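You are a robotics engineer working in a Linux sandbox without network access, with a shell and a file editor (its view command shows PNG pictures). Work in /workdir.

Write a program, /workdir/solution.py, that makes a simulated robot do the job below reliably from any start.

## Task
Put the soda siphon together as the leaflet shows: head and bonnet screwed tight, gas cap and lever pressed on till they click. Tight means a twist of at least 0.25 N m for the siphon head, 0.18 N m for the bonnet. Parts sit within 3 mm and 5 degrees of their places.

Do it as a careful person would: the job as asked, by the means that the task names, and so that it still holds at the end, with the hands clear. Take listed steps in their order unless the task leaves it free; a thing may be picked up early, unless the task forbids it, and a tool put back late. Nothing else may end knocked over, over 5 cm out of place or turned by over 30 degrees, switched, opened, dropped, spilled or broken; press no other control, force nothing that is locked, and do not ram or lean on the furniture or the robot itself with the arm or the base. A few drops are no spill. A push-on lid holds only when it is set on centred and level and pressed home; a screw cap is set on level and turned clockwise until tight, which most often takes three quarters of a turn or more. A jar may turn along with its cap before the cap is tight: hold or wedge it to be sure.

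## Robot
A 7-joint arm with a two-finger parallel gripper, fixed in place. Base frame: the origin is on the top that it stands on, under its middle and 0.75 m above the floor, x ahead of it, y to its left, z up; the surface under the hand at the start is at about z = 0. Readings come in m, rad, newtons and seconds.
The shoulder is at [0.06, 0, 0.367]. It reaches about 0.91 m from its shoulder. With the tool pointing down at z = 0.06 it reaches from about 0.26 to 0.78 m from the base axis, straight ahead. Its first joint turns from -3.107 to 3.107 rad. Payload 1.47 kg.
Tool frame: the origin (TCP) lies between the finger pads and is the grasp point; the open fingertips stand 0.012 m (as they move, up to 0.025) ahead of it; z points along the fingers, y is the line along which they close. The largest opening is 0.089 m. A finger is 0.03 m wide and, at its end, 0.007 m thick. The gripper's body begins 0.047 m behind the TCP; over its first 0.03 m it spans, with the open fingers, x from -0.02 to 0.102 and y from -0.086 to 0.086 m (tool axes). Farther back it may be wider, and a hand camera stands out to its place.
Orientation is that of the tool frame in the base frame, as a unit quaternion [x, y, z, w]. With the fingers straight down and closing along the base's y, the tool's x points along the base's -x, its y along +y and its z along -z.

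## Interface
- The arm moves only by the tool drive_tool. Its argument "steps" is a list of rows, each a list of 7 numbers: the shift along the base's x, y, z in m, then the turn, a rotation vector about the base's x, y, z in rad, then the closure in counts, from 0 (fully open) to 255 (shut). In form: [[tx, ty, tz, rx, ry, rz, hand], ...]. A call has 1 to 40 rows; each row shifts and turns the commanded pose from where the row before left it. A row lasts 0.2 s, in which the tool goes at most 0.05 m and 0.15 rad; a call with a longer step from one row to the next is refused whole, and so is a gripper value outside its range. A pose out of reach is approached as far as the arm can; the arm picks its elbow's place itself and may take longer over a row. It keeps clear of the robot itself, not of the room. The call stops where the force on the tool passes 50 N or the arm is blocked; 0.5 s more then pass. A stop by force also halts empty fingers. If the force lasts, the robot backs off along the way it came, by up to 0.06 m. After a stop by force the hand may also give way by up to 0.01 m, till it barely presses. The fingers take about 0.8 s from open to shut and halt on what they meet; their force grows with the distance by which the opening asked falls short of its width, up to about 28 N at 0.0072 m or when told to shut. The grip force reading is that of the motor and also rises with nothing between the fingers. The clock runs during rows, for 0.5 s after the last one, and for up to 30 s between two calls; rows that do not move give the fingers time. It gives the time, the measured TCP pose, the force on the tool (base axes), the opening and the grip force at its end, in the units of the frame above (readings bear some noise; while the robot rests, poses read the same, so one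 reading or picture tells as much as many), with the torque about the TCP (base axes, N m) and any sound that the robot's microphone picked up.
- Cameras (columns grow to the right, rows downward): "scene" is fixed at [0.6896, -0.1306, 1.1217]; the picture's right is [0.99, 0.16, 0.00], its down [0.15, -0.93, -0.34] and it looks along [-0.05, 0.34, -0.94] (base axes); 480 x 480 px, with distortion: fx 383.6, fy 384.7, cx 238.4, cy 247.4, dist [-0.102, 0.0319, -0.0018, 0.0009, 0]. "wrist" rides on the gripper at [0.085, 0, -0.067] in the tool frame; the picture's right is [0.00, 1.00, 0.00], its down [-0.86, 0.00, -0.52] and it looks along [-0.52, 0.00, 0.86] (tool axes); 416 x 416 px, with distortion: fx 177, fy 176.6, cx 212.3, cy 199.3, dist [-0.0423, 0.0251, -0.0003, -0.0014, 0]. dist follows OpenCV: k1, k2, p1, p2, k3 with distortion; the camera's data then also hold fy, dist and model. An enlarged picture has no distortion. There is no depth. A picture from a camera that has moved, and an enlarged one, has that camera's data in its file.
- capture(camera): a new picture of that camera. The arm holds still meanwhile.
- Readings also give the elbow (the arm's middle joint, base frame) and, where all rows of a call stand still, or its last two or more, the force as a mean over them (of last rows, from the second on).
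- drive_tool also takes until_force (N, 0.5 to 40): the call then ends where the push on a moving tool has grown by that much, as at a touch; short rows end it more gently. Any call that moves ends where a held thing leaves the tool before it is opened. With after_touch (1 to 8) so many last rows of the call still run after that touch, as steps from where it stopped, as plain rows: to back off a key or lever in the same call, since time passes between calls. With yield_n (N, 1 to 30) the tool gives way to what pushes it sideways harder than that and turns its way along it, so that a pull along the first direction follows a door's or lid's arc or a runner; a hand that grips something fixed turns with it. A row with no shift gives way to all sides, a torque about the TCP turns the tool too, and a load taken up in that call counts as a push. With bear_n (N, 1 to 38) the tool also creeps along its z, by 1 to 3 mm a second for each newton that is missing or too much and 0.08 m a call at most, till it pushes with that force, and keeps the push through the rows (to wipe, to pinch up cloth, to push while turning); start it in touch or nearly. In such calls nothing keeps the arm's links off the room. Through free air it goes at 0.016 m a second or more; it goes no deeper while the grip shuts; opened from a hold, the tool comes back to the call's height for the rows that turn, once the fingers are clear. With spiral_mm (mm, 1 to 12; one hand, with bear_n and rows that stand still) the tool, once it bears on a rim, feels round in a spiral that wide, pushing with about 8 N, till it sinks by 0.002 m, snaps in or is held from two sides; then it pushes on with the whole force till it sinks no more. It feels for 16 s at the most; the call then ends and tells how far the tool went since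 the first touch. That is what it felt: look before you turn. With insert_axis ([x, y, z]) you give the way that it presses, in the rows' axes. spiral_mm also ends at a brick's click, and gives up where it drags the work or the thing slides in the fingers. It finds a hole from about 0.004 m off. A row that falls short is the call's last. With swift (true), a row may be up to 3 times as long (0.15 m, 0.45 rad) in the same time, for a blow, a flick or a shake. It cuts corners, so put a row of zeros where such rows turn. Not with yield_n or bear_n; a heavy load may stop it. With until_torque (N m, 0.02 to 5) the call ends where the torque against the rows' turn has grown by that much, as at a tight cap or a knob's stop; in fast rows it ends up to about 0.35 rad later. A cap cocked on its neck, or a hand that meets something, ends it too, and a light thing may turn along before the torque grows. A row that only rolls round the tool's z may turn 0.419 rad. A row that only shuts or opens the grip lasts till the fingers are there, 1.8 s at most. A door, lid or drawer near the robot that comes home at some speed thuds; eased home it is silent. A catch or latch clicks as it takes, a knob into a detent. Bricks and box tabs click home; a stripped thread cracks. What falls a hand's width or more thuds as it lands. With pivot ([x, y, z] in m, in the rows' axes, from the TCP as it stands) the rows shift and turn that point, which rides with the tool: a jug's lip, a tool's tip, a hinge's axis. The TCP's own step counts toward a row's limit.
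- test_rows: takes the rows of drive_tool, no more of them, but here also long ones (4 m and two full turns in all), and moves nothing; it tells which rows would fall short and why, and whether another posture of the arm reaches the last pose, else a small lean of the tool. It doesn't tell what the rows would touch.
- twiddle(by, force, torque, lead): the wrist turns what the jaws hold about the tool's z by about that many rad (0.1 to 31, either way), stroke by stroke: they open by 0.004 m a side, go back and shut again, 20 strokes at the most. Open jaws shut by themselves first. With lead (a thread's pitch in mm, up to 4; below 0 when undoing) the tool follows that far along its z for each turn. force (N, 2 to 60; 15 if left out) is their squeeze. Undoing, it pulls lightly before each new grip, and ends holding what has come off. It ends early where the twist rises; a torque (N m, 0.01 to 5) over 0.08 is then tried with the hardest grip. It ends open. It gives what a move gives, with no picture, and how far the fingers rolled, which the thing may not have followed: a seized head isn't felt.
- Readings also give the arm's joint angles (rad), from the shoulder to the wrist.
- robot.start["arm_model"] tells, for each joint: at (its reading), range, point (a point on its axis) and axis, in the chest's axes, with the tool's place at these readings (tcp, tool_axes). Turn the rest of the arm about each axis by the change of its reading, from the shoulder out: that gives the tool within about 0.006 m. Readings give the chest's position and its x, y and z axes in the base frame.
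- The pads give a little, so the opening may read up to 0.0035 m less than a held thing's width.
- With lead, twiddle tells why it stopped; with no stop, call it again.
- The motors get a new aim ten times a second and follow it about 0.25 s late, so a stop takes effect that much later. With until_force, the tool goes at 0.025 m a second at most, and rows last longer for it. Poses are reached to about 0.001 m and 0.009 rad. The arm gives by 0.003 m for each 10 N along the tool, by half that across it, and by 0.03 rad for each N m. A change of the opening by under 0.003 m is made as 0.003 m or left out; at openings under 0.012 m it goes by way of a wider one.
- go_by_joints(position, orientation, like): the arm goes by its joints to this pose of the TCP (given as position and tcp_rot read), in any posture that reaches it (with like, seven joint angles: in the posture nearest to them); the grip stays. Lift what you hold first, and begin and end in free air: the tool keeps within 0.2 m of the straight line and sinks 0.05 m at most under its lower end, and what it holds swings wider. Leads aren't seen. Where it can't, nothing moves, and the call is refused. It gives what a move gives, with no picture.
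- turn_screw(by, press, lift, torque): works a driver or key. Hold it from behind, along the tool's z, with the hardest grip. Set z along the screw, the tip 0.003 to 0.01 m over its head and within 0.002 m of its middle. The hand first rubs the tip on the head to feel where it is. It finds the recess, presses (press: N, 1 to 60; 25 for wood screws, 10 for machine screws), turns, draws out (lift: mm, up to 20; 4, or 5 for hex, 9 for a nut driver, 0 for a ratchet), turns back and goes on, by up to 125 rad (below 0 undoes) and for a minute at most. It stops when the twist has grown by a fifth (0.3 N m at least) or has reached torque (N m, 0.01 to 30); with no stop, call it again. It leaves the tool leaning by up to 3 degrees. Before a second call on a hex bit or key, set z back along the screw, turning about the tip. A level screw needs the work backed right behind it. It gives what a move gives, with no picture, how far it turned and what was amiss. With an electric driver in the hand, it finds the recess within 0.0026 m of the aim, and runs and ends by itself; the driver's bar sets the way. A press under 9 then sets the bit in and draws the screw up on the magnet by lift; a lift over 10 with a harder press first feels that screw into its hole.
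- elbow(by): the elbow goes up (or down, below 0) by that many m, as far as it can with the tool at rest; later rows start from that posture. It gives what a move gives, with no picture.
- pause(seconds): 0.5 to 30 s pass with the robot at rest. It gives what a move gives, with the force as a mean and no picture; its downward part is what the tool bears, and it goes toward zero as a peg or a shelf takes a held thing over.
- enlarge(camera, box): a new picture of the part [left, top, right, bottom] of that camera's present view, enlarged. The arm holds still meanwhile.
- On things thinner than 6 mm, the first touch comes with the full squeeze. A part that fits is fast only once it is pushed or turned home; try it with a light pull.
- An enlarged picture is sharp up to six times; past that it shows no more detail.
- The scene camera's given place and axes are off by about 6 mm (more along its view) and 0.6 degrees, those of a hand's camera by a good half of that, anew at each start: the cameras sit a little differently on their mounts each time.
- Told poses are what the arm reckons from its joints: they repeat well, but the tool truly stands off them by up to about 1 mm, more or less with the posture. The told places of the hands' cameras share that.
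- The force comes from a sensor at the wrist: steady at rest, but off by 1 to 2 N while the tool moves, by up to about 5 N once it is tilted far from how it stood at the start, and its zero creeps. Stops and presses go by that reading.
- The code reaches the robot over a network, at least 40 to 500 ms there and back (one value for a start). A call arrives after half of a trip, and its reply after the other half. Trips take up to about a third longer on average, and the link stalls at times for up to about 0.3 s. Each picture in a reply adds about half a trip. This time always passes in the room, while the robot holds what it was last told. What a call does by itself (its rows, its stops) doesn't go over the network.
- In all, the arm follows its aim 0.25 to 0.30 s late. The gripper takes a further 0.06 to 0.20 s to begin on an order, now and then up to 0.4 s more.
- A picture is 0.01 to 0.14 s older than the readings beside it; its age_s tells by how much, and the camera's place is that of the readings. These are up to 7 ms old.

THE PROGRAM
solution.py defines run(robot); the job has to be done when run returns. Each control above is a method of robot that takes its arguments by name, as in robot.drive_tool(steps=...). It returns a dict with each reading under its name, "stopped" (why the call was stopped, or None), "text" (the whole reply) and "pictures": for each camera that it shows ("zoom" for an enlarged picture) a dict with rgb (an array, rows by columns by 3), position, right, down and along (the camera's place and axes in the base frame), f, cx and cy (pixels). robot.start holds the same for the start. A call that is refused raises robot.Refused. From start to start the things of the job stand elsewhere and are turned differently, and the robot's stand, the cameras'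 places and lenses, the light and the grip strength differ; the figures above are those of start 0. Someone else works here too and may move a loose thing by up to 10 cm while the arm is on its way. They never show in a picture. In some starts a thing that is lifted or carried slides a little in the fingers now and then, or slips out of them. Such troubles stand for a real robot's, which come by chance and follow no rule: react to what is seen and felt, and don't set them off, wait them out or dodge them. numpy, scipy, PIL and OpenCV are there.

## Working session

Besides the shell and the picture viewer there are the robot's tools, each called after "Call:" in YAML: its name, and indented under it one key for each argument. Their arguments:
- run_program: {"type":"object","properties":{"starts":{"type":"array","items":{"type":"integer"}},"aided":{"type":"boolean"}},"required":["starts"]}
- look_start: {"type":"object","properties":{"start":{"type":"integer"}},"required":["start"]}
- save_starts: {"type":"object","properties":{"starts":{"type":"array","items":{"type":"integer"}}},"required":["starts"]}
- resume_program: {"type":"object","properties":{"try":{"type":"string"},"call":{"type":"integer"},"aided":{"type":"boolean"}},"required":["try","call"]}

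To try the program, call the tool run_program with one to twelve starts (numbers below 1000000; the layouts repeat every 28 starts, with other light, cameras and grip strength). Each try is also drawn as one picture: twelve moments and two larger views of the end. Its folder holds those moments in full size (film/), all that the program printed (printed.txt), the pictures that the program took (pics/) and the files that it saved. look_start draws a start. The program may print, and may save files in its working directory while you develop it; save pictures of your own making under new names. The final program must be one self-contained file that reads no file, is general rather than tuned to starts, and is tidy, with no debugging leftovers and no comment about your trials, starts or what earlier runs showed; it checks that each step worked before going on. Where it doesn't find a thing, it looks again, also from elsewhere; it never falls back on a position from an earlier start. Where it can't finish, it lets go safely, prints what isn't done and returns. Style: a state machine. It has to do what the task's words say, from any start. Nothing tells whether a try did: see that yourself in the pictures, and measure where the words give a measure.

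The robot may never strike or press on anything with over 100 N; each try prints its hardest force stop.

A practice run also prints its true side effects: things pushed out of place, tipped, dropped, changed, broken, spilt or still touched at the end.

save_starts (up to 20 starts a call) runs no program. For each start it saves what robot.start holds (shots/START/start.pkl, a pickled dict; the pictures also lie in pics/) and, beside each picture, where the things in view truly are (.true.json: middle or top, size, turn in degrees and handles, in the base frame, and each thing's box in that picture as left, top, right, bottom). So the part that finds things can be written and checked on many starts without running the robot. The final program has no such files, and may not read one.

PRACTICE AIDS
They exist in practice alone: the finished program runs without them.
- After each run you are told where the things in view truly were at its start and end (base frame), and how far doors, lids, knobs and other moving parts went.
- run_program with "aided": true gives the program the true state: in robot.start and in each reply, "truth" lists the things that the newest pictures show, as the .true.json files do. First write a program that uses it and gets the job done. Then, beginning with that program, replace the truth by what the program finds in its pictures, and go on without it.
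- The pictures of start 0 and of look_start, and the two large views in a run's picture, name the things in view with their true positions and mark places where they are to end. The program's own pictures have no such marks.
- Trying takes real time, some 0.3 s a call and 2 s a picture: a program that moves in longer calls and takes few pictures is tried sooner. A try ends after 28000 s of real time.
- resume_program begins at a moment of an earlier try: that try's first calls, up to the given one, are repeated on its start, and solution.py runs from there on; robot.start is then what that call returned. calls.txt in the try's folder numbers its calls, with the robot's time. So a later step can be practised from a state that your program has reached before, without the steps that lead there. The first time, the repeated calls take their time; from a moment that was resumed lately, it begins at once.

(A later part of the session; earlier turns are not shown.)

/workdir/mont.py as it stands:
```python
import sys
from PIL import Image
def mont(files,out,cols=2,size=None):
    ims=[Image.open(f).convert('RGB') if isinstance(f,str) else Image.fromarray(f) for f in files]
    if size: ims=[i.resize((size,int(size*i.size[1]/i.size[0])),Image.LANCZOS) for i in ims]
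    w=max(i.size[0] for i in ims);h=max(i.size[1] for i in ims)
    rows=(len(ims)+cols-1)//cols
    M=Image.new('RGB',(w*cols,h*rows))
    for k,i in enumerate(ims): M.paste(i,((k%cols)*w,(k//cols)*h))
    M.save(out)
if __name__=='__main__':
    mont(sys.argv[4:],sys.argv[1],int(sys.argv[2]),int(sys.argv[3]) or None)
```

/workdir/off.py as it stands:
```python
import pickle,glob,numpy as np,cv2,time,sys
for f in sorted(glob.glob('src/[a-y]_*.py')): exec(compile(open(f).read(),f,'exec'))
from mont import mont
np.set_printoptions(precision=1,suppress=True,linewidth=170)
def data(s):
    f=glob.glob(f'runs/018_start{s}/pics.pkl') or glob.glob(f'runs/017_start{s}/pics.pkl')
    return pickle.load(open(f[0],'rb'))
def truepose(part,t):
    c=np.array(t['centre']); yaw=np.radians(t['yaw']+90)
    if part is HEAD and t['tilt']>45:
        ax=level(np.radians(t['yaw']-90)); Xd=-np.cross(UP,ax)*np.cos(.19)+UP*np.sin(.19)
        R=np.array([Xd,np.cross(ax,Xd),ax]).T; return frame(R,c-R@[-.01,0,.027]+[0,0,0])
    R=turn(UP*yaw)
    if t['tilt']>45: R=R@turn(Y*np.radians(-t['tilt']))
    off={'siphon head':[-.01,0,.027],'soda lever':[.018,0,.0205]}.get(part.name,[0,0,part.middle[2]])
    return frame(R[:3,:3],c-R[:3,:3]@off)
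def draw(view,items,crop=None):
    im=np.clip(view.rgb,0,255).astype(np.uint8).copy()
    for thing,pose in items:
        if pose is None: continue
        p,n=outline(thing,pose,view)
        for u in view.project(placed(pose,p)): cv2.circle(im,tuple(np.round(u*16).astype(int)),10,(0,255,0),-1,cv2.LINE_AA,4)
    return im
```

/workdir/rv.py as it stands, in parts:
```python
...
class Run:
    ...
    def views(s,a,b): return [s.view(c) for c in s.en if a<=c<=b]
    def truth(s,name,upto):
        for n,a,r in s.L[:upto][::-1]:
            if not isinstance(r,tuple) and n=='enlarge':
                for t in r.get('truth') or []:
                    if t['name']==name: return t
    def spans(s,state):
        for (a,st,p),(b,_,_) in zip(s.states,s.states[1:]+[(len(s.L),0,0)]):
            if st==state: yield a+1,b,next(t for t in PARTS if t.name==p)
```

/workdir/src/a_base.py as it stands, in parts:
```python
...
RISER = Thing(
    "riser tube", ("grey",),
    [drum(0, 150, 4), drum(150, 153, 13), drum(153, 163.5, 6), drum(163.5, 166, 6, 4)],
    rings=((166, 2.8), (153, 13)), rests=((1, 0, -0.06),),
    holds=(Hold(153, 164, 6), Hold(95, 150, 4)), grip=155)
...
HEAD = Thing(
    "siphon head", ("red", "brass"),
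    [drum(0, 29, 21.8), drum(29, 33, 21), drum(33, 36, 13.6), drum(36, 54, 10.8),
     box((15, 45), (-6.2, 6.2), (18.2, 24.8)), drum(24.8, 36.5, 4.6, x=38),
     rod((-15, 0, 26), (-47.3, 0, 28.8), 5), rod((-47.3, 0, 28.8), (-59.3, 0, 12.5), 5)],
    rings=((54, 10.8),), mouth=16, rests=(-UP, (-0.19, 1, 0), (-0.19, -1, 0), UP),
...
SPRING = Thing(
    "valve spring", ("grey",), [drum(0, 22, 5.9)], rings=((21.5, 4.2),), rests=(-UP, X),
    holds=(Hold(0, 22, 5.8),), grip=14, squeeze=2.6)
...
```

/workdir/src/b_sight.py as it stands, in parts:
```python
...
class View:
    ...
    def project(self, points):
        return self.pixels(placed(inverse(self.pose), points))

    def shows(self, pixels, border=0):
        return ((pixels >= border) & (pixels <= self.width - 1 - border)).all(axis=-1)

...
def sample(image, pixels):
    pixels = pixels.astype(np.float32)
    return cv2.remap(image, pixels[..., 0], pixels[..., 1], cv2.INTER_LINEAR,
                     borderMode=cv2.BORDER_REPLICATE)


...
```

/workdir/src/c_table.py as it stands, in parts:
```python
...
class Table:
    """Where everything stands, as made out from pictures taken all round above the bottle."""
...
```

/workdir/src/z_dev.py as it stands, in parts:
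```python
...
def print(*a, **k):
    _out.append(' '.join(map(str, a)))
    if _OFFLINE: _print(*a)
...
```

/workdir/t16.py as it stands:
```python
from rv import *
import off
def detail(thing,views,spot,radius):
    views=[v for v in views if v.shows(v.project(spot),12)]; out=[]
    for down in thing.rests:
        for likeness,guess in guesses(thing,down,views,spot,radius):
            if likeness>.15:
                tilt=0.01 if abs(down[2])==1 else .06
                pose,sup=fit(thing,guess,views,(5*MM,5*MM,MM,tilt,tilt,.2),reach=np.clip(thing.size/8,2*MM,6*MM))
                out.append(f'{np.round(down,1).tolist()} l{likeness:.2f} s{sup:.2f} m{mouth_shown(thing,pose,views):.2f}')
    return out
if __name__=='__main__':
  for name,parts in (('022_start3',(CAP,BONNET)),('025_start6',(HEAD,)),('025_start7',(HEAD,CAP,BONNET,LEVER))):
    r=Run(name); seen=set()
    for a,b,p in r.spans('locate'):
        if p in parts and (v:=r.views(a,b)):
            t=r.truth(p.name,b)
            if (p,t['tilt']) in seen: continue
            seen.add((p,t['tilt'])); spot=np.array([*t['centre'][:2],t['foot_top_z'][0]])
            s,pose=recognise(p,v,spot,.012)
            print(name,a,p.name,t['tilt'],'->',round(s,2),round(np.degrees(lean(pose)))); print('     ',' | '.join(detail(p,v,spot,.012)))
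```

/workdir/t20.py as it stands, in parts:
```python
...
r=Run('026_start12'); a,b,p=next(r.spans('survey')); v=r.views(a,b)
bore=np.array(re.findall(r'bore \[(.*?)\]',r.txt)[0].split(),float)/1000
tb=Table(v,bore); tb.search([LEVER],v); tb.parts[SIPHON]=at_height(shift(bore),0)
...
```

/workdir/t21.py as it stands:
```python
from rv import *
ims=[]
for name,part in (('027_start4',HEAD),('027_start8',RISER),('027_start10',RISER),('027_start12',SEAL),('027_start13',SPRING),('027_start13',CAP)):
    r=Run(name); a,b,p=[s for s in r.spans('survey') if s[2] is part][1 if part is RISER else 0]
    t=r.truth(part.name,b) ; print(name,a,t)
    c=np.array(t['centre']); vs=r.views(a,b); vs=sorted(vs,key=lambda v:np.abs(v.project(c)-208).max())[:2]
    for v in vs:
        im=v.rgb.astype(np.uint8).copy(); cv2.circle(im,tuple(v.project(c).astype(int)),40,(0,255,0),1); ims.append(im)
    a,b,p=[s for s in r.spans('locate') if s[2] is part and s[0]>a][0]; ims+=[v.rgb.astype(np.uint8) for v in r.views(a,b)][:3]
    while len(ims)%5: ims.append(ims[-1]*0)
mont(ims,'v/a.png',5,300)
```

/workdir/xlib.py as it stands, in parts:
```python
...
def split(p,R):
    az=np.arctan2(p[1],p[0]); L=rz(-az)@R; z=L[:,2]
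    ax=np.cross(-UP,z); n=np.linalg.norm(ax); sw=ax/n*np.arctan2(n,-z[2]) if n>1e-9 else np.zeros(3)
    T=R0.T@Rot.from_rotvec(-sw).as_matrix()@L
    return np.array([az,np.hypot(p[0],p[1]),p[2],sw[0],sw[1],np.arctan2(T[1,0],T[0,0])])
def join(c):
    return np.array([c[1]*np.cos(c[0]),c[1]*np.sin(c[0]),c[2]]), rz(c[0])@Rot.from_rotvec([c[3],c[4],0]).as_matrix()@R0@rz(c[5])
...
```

```bash
cd /workdir; cat lg.py dr.py pc.py
```

```text
import pickle,sys,numpy as np
from scipy.spatial.transform import Rotation as R
np.set_printoptions(precision=1,suppress=True,linewidth=200)
st,L=pickle.load(open(f'runs/{sys.argv[1]}/log.pkl','rb'))
for i in range(int(sys.argv[2])-1,min(int(sys.argv[3]),len(L))):
    n,a,r=L[i]
    if isinstance(r,tuple): print(i+1,n,r); continue
    s=''
    if n=='drive_tool':
        S=np.array(a['steps']); s=f"{len(S)}x {S[:,:3].sum(0)*1000} r{np.degrees(S[:,3:6].sum(0))} h{S[-1,6]:.0f} "+' '.join(f'{k}={v}' for k,v in a.items() if k not in('steps','pivot'))
    if 'position' in r:
        m=R.from_quat(r['tcp_rot']).as_matrix()
        print(i+1,f"t{r['time']:.1f}",n[:5],s,'->',np.array(r['position'])*1000,'z',m[:,2]*100,'F',np.array(r['contact_force']),'op',round(r['opening']*1000,1),'g',r['grip_force'],(str(r.get('stopped'))[:50] if r.get('stopped') else ''),r.get('heard') or '', ('q '+str(np.round(r['joint angles'],2).tolist()) if len(sys.argv)>4 else ''))
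    else: print(i+1,n)
import pickle,sys,glob,numpy as np
for f in sorted(sum((glob.glob(f'runs/{a}_start*/log.pkl') for a in sys.argv[1:]),[])):
    st,L=pickle.load(open(f,'rb'))
    for i,(n,a,r) in enumerate(L):
        if not isinstance(r,tuple) and 'left the tool' in str(r.get('stopped')):
            g=max(k for k in range(i) if L[k][0]=='drive_tool' and len(L[k][1]['steps'])==1 and not any(L[k][1]['steps'][0][:6]))
            print(f[5:16],'call',i+1,n,'since grip %.1fs'%(r['time']-L[g][2]['time']),'from',np.round(L[g][2]['position'],3),'at',np.round(r['position'],3),r.get('heard'),'|',r['stopped'][:90])
# pc.py RUN cols size call call ... -> v/a.png
import pickle,glob,sys
from mont import mont
st,L=pickle.load(open(f'runs/{sys.argv[1]}/log.pkl','rb'))
fs=sorted(glob.glob(f'runs/{sys.argv[1]}/pics/*zoom.png'),key=lambda f:int(f.split('/')[-1].split('_')[0]))
en=[i+1 for i,l in enumerate(L) if l[0]=='enlarge']
sel=[]
for a in sys.argv[4:]:
    lo,hi=(a.split('-')*2)[:2]; sel+=[(e,f) for e,f in zip(en,fs) if int(lo)<=e<=int(hi)]
print([e for e,f in sel],len(en),len(fs)); mont([f for e,f in sel],'v/a.png',int(sys.argv[2]),int(sys.argv[3]))
```

```bash
cd /workdir && python3 dr.py 022 023 024 025 026 2>&1 | cut -c1-150; python3 t21.py | cut -c1-330
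```

```text
022_start3/ call 404 go_by_joints since grip 4.8s from [0.57  0.232 0.034] at [0.545 0.262 0.219] thud | the held thing left the tool; the commanded p
022_start4/ call 122 drive_tool since grip 7.7s from [ 0.052 -0.317  0.037] at [ 0.463 -0.054  0.243] thud | stopped in row 1: the held thing left the
025_start18 call 71 drive_tool since grip 2.2s from [0.322 0.235 0.199] at [0.322 0.234 0.345] thud | stopped in row 8: the held thing left the tool; 
025_start18 call 135 drive_tool since grip 1.1s from [ 0.18  -0.038  0.032] at [ 0.179 -0.037  0.06 ] None | stopped in row 2: the held thing left the
025_start18 call 267 drive_tool since grip 1.9s from [0.572 0.222 0.036] at [0.572 0.223 0.073] None | stopped in row 1: the held thing left the tool;
025_start6/ call 89 drive_tool since grip 6.1s from [0.713 0.262 0.085] at [0.713 0.262 0.027] None | stopped in row 1: the held thing left the tool; 
025_start6/ call 120 drive_tool since grip 2.7s from [0.624 0.098 0.036] at [0.623 0.097 0.123] None | stopped in row 1: the held thing left the tool;
026_start0/ call 458 drive_tool since grip 25.2s from [0.562 0.292 0.235] at [0.562 0.29  0.221] None | stopped in row 4: the held thing left the tool
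026_start11 call 78 drive_tool since grip 38.1s from [0.676 0.332 0.201] at [0.527 0.182 0.216] None | stopped in row 32: the held thing left the tool
026_start14 call 70 go_by_joints since grip 4.8s from [ 0.578 -0.302  0.027] at [ 0.572 -0.154  0.054] None | the held thing left the tool; the comman
026_start14 call 102 go_by_joints since grip 6.1s from [ 0.55  -0.217  0.027] at [ 0.583 -0.1    0.055] None | the held thing left the tool; the comma
026_start14 call 135 go_by_joints since grip 3.7s from [ 0.547 -0.039  0.03 ] at [ 0.556 -0.112  0.094] None | the held thing left the tool; the comma
026_start14 call 261 go_by_joints since grip 14.3s from [ 0.347 -0.357  0.039] at [ 0.465 -0.061  0.103] None | the held thing left the tool; the comm
026_start14 call 544 drive_tool since grip 24.2s from [ 0.436 -0.258  0.236] at [ 0.436 -0.258  0.221] None | stopped in row 4: the held thing left th
026_start15 call 98 drive_tool since grip 6.4s from [ 0.387 -0.133  0.06 ] at [ 0.387 -0.133  0.028] None | stopped in row 1: the held thing left the 
026_start15 call 393 drive_tool since grip 19.1s from [ 0.5   -0.083  0.236] at [ 0.498 -0.084  0.222] None | stopped in row 4: the held thing left th
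026_start16 call 426 drive_tool since grip 25.7s from [0.463 0.241 0.236] at [0.462 0.239 0.222] None | stopped in row 4: the held thing left the tool
026_start17 call 96 drive_tool since grip 1.3s from [0.237 0.25  0.027] at [0.236 0.25  0.037] None | stopped in row 1: the held thing left the tool; 
026_start17 call 467 drive_tool since grip 4.8s from [0.348 0.243 0.236] at [0.348 0.243 0.222] None | stopped in row 2: the held thing left the tool;
026_start17 call 476 drive_tool since grip 19.5s from [0.348 0.243 0.236] at [0.347 0.242 0.221] None | stopped in row 4: the held thing left the tool
026_start17 call 498 drive_tool since grip 2.3s from [0.264 0.115 0.04 ] at [0.264 0.115 0.076] None | stopped in row 1: the held thing left the tool;
026_start19 call 464 drive_tool since grip 17.2s from [0.562 0.244 0.235] at [0.562 0.244 0.221] None | stopped in row 4: the held thing left the tool
026_start2/ call 564 drive_tool since grip 17.5s from [0.422 0.106 0.236] at [0.42  0.106 0.221] None | stopped in row 4: the held thing left the tool
026_start2/ call 565 drive_tool since grip 18.7s from [0.422 0.106 0.236] at [0.421 0.106 0.222] None | stopped in row 3: the held thing left the tool
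026_start5/ call 466 drive_tool since grip 26.8s from [0.565 0.207 0.236] at [0.563 0.205 0.223] None | stopped in row 4: the held thing left the tool
027_start4 207 {'name': 'siphon head', 'centre': [0.027, -0.342, 0.024], 'size': [0.044, 0.11, 0.054], 'yaw': -37.0, 'tilt': 116, 'foot_top_z': [-0.024, 0.072]}
027_start8 79 {'name': 'riser tube', 'centre': [0.439, 0.068, 0.016], 'size': [0.026, 0.026, 0.166], 'yaw': 22.0, 'tilt': 92, 'foot_top_z': [-0.003, 0.035]}
027_start10 76 {'name': 'riser tube', 'centre': [0.28, 0.371, 0.009], 'size': [0.026, 0.026, 0.166], 'yaw': -55.0, 'tilt': 87, 'foot_top_z': [-0.014, 0.032]}
027_start12 146 {'name': 'neck seal', 'centre': [0.305, -0.068, 0.012], 'size': [0.026, 0.026, 0.008], 'yaw': 166.0, 'tilt': 90, 'foot_top_z': [-0.005, 0.029]}
027_start13 409 {'name': 'valve spring', 'centre': [0.653, 0.128, 0.006], 'size': [0.012, 0.012, 0.022], 'yaw': -39.0, 'tilt': 90, 'foot_top_z': [-0.002, 0.014]}
027_start13 902 {'name': 'gas cap', 'centre': [0.362, 0.624, 0.009], 'size': [0.018, 0.018, 0.015], 'yaw': 150.0, 'tilt': 87, 'foot_top_z': [-0.003, 0.021]}
```

View /workdir/v/a.png

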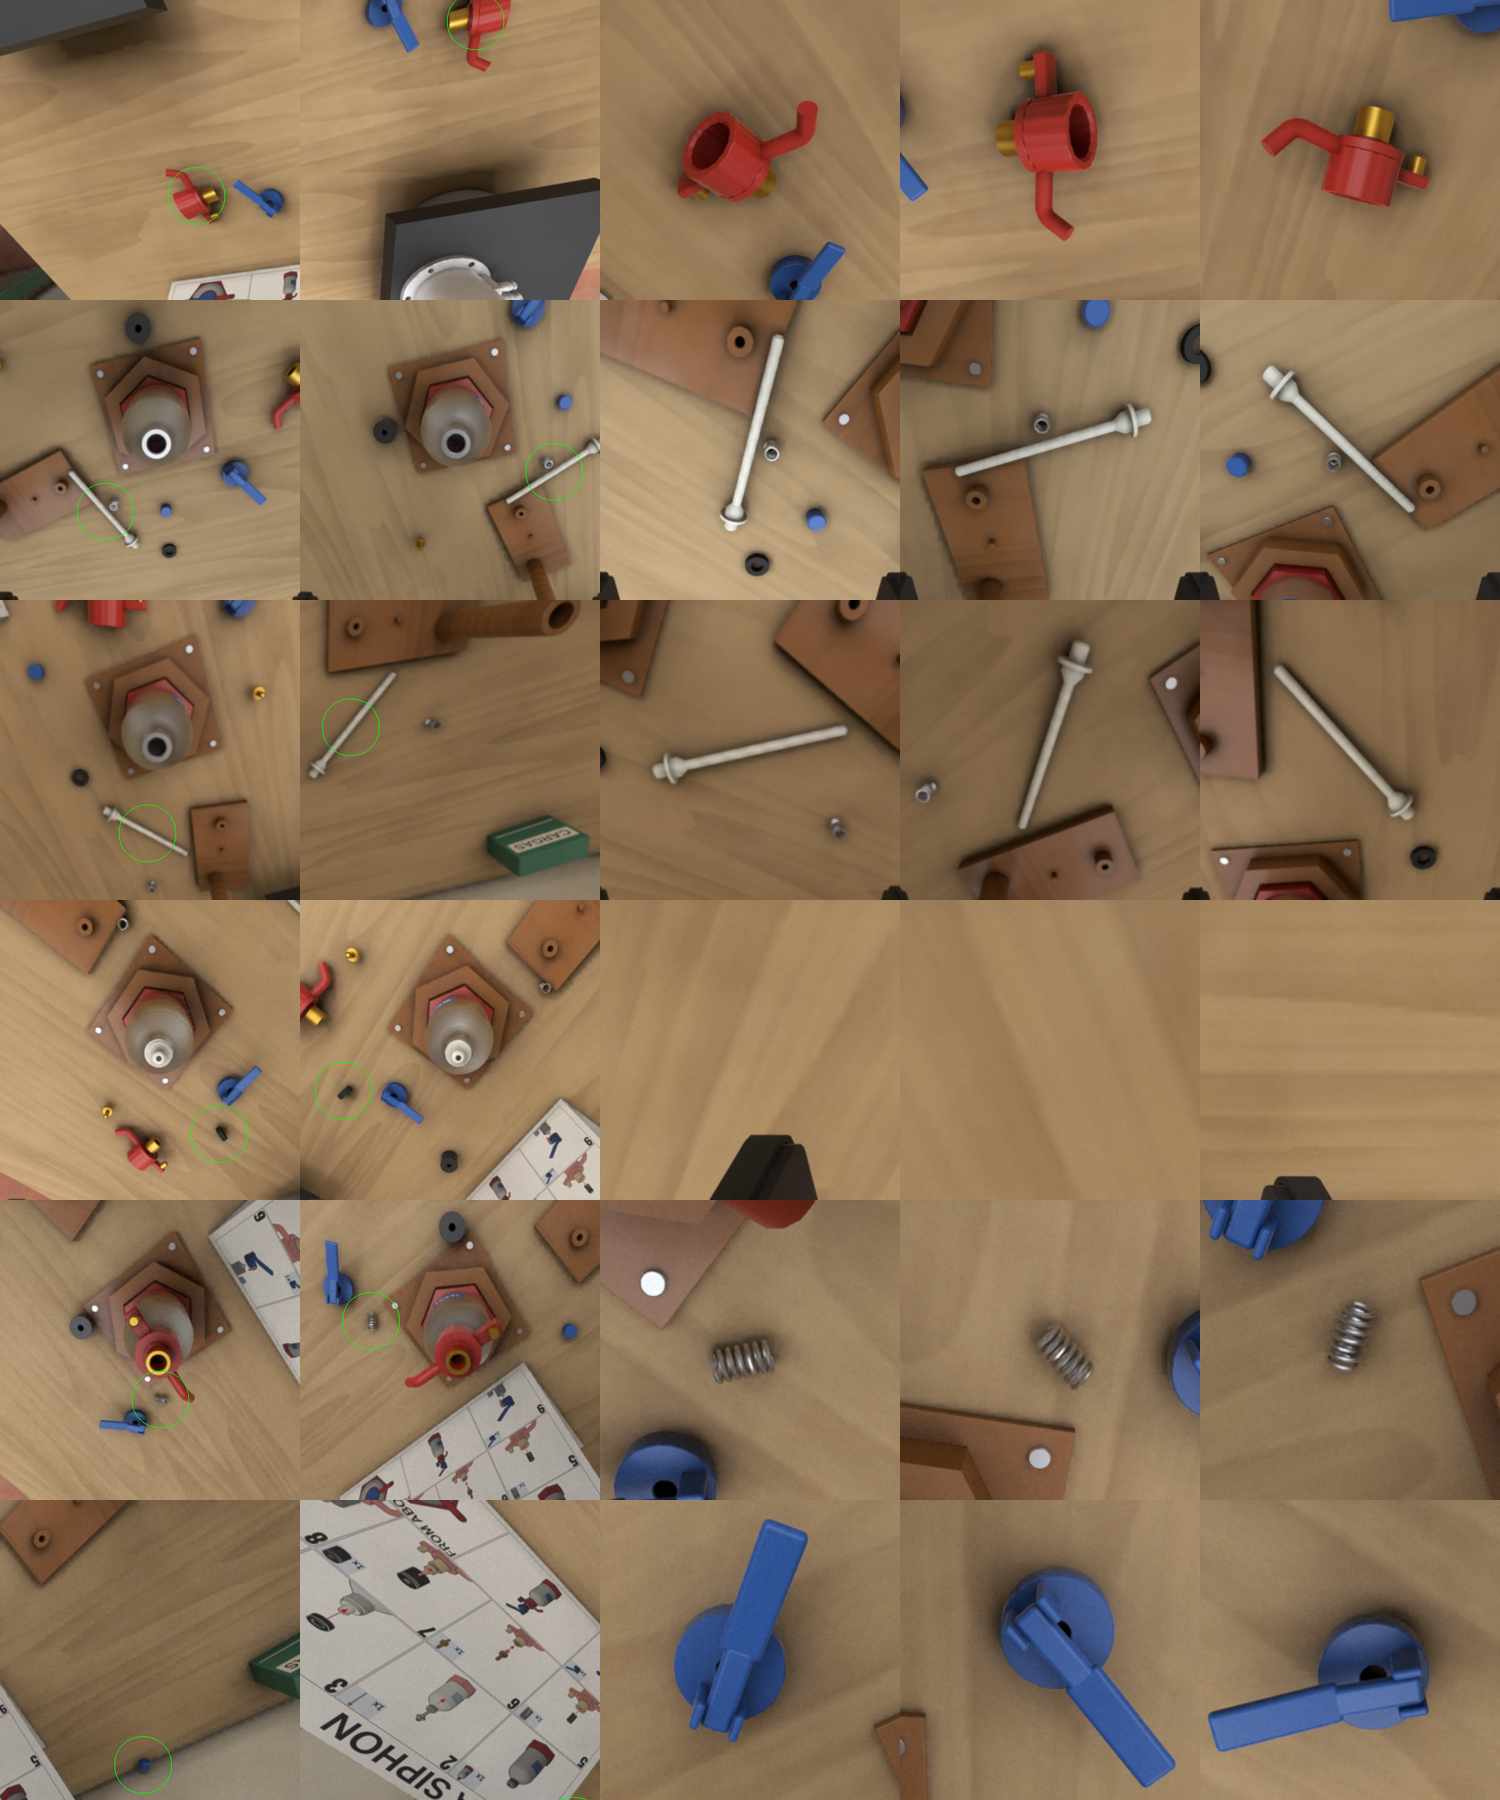

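```bash
cd /workdir && cp -r src src_v6 && cat > t22.py <<'E'
from rv import *
ims=[]
for name in sys.argv[1:]:
    r=Run(name); a,b,p=next(r.spans('survey')); v=r.views(a,b)[:12]
    bore=np.array(re.findall(r'bore \[(.*?)\]',r.txt)[0].split(),float)/1000
    tb=Table(v,bore)
    # colour mosaic: median
    L=[]
    for w in v:
        px=w.project(tb.grid); L.append(np.where(w.shows(px)[...,None],sample(w.rgb,px),np.nan))
    im=np.nan_to_num(np.nanmedian(np.array(L),axis=0)).astype(np.uint8).copy()
    cv2.drawContours(im,cv2.findContours(tb.top.astype(np.uint8),cv2.RETR_LIST,cv2.CHAIN_APPROX_SIMPLE)[0],-1,(0,255,0),1)
    for poly,h in tb.unknown:
        cv2.polylines(im,[((poly-tb.grid[0,0,:2])/tb.CELL)[:,::-1].astype(np.int32)],True,(255,0,0) if h<.5 else (0,0,255),2)
    cv2.circle(im,tuple(((np.array([.06,0])-tb.grid[0,0,:2])/tb.CELL)[::-1].astype(int)),8,(255,255,0),-1)
    ims.append(im)
mont(ims,'v/a.png',4,450)
E
python3 t22.py 026_start0 026_start2 026_start5 025_start6 025_start7 027_start4 027_start8 027_start10 027_start12 027_start13 026_start14 026_start17 2>&1 | grep -v -i warn | grep -v nanmed
```

```text
(no output)
```

View /workdir/v/a.png

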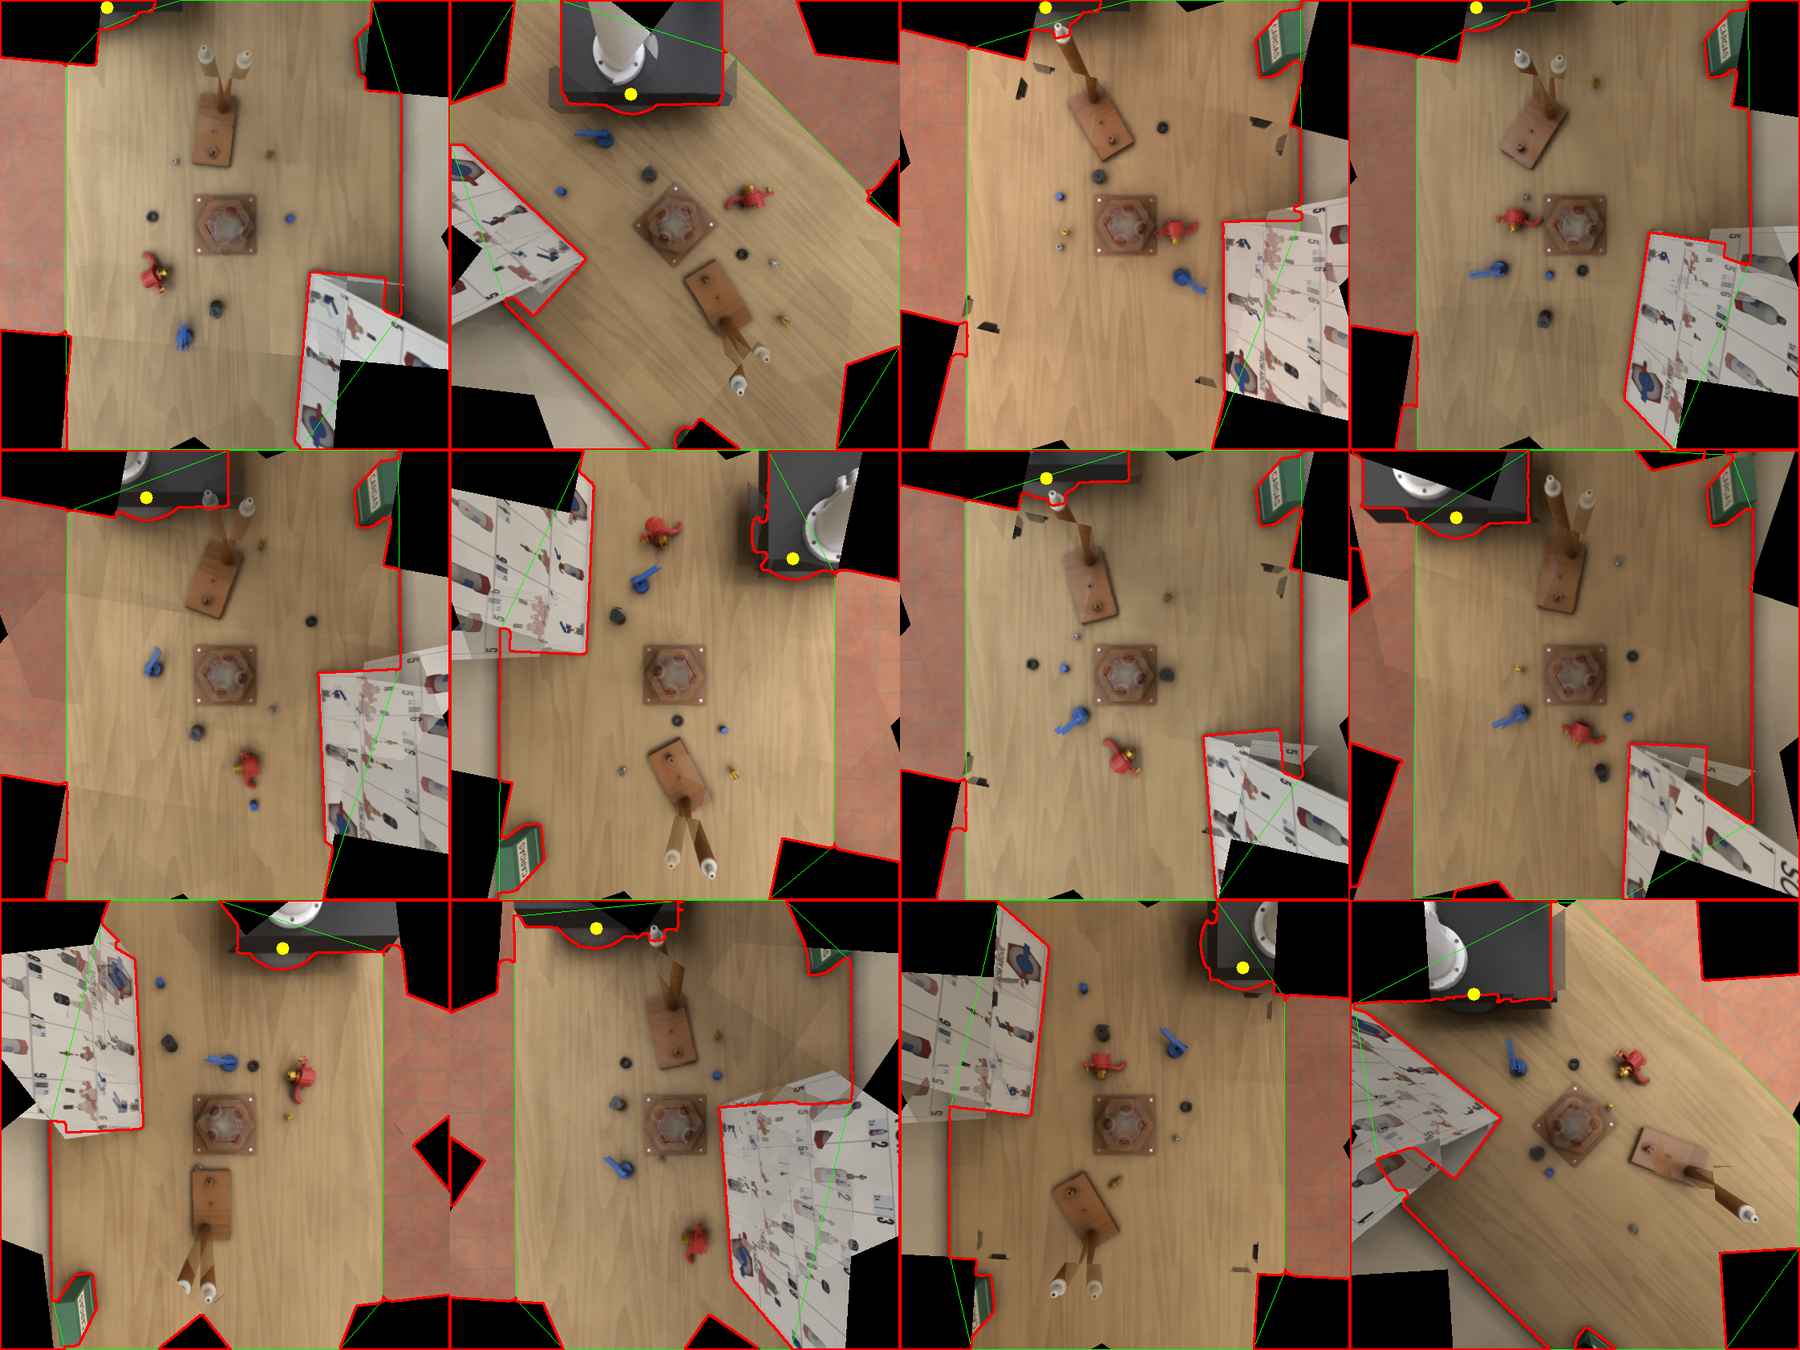

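```bash
cd /workdir
cat > t23.py <<'E'
import re,glob,collections,numpy as np
S=collections.defaultdict(list)
for f in sorted(glob.glob('runs/02[567]_start*/dev.txt')):
    t=open(f).read()
    for m in re.finditer(r'\] locate (.*)\n    located sup ([\d.]+)\s+err \[(.*?)\] lean ([\d.]+)/(\d+)',t):
        e=np.array(m[3].split(),float)
        S[m[1],'lying' if int(m[5])>30 else 'up'].append((float(m[2]),f[5:16].strip('/'),round(float(np.hypot(*e[:2])),1),float(m[4]),int(m[5])))
for k in sorted(S):
    v=sorted(S[k]); print(k,len(v),'median',v[len(v)//2][0],'lowest',v[:4])
E
python3 t23.py | cut -c1-260
cat > t24.py <<'E'
from t16 import *
for name,part in (('027_start4',HEAD),('027_start8',RISER),('027_start10',RISER),('027_start13',SPRING)):
    r=Run(name); a,b,p=[s for s in r.spans('survey') if s[2] is part][1 if part is RISER else 0]
    a,b,p=[s for s in r.spans('locate') if s[2] is part and s[0]>a][0]; v=r.views(a,b); t=r.truth(part.name,b)
    spot=np.array([*t['centre'][:2],0]); print(name,a,b,part.name,' | '.join(detail(part,v,spot,.012)))
E
python3 t24.py
```

```text
('bonnet', 'lying') 2 median 0.86 lowest [(0.7, '027_start13', 0.6, 89.1, 90), (0.86, '027_start13', 0.5, 89.9, 90)]
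('bonnet', 'up') 27 median 0.84 lowest [(0.68, '026_start16', 0.7, 0.2, 0), (0.72, '025_start0', 1.4, 0.3, 0), (0.76, '025_start8', 1.0, 0.1, 0), (0.76, '026_start17', 1.6, 0.1, 0)]
('gas cap', 'lying') 9 median 0.29 lowest [(0.2, '027_start13', 618.7, 90.8, 87), (0.25, '027_start13', 617.7, 0.2, 87), (0.27, '027_start13', 617.6, 93.6, 87), (0.28, '027_start13', 617.6, 90.5, 87)]
('gas cap', 'up') 19 median 0.84 lowest [(0.72, '025_start9', 0.8, 0.2, 0), (0.75, '025_start7', 0.9, 0.3, 0), (0.78, '026_start12', 1.1, 0.1, 0), (0.8, '027_start13', 0.9, 0.1, 0)]
('neck seal', 'lying') 10 median 0.15 lowest [(0.0, '027_start12', 312.5, 0.0, 90), (0.0, '027_start12', 312.5, 0.0, 90), (0.0, '027_start12', 312.5, 0.0, 90), (0.14, '027_start12', 211.2, 0.1, 90)]
('neck seal', 'up') 28 median 0.8 lowest [(0.57, '026_start12', 1.3, 0.1, 0), (0.62, '027_start12', 1.2, 0.1, 0), (0.65, '025_start9', 1.4, 0.3, 0), (0.67, '025_start9', 0.4, 0.0, 0)]
('riser tube', 'lying') 14 median 0.16 lowest [(0.11, '027_start10', 31.4, 80.9, 87), (0.12, '027_start8', 3.1, 82.9, 92), (0.12, '027_start8', 4.4, 82.9, 92), (0.13, '027_start10', 14.3, 83.0, 87)]
('siphon head', 'lying') 41 median 0.67 lowest [(0.2, '027_start4', 2.7, 0.5, 116), (0.2, '027_start4', 19.5, 0.4, 116), (0.2, '027_start4', 19.5, 0.4, 116), (0.21, '027_start4', 2.8, 0.3, 116)]
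('siphon head', 'up') 19 median 0.66 lowest [(0.51, '026_start19', 1.9, 0.4, 0), (0.54, '026_start16', 0.9, 0.3, 0), (0.6, '026_start17', 2.3, 0.4, 0), (0.62, '025_start18', 1.1, 0.1, 0)]
('soda lever', 'up') 19 median 0.8 lowest [(0.71, '026_start14', 0.5, 0.4, 0), (0.75, '025_start7', 0.5, 0.3, 0), (0.75, '026_start17', 1.3, 0.2, 0), (0.76, '025_start5', 1.5, 0.2, 0)]
('valve pin', 'lying') 5 median 0.62 lowest [(0.53, '026_start14', 0.8, 88.4, 90), (0.61, '026_start14', 0.3, 88.3, 90), (0.62, '026_start14', 0.4, 90.5, 90), (0.63, '026_start14', 0.6, 88.3, 90)]
('valve pin', 'up') 15 median 0.74 lowest [(0.71, '025_start9', 0.6, 0.1, 0), (0.72, '025_start7', 0.9, 0.2, 0), (0.73, '025_start0', 1.0, 0.2, 0), (0.73, '026_start12', 0.9, 0.2, 0)]
('valve spring', 'lying') 20 median 0.43 lowest [(0.31, '027_start13', 0.3, 89.0, 90), (0.33, '027_start13', 0.9, 88.9, 90), (0.33, '027_start13', 1.0, 88.0, 90), (0.34, '027_start13', 0.1, 93.4, 90)]
('valve spring', 'up') 18 median 0.62 lowest [(0.55, '027_start13', 0.3, 0.3, 0), (0.56, '026_start12', 0.6, 0.3, 0), (0.56, '026_start19', 1.2, 0.1, 0), (0.58, '025_start0', 0.7, 0.1, 0)]
027_start4 225 231 siphon head [-0.0, -0.0, -1.0] l0.63 s0.27 m1.00 | [-0.0, -0.0, -1.0] l0.56 s0.19 m1.00 | [-0.2, 1.0, 0.0] l0.65 s0.28 m0.87 | [-0.2, 1.0, 0.0] l0.56 s0.19 m1.00 | [-0.2, -1.0, 0.0] l0.59 s0.19 m0.73 | [-0.2, -1.0, 0.0] l0.56 s0.19 m0.85 | [0.0, 0.0, 1.0] l0.56 s0.18 m0.84 | [0.0, 0.0, 1.0] l0.53 s0.19 m0.81
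027_start8 95 101 riser tube [1.0, 0.0, -0.1] l0.35 s0.53 m1.00 | [1.0, 0.0, -0.1] l0.31 s0.25 m1.00
027_start10 92 98 riser tube [1.0, 0.0, -0.1] l0.34 s0.42 m1.00 | [1.0, 0.0, -0.1] l0.34 s0.33 m1.00
027_start13 426 432 valve spring [-0.0, -0.0, -1.0] l0.41 s0.48 m1.00 | [1.0, 0.0, 0.0] l0.52 s0.51 m1.00 | [1.0, 0.0, 0.0] l0.52 s0.55 m1.00
```

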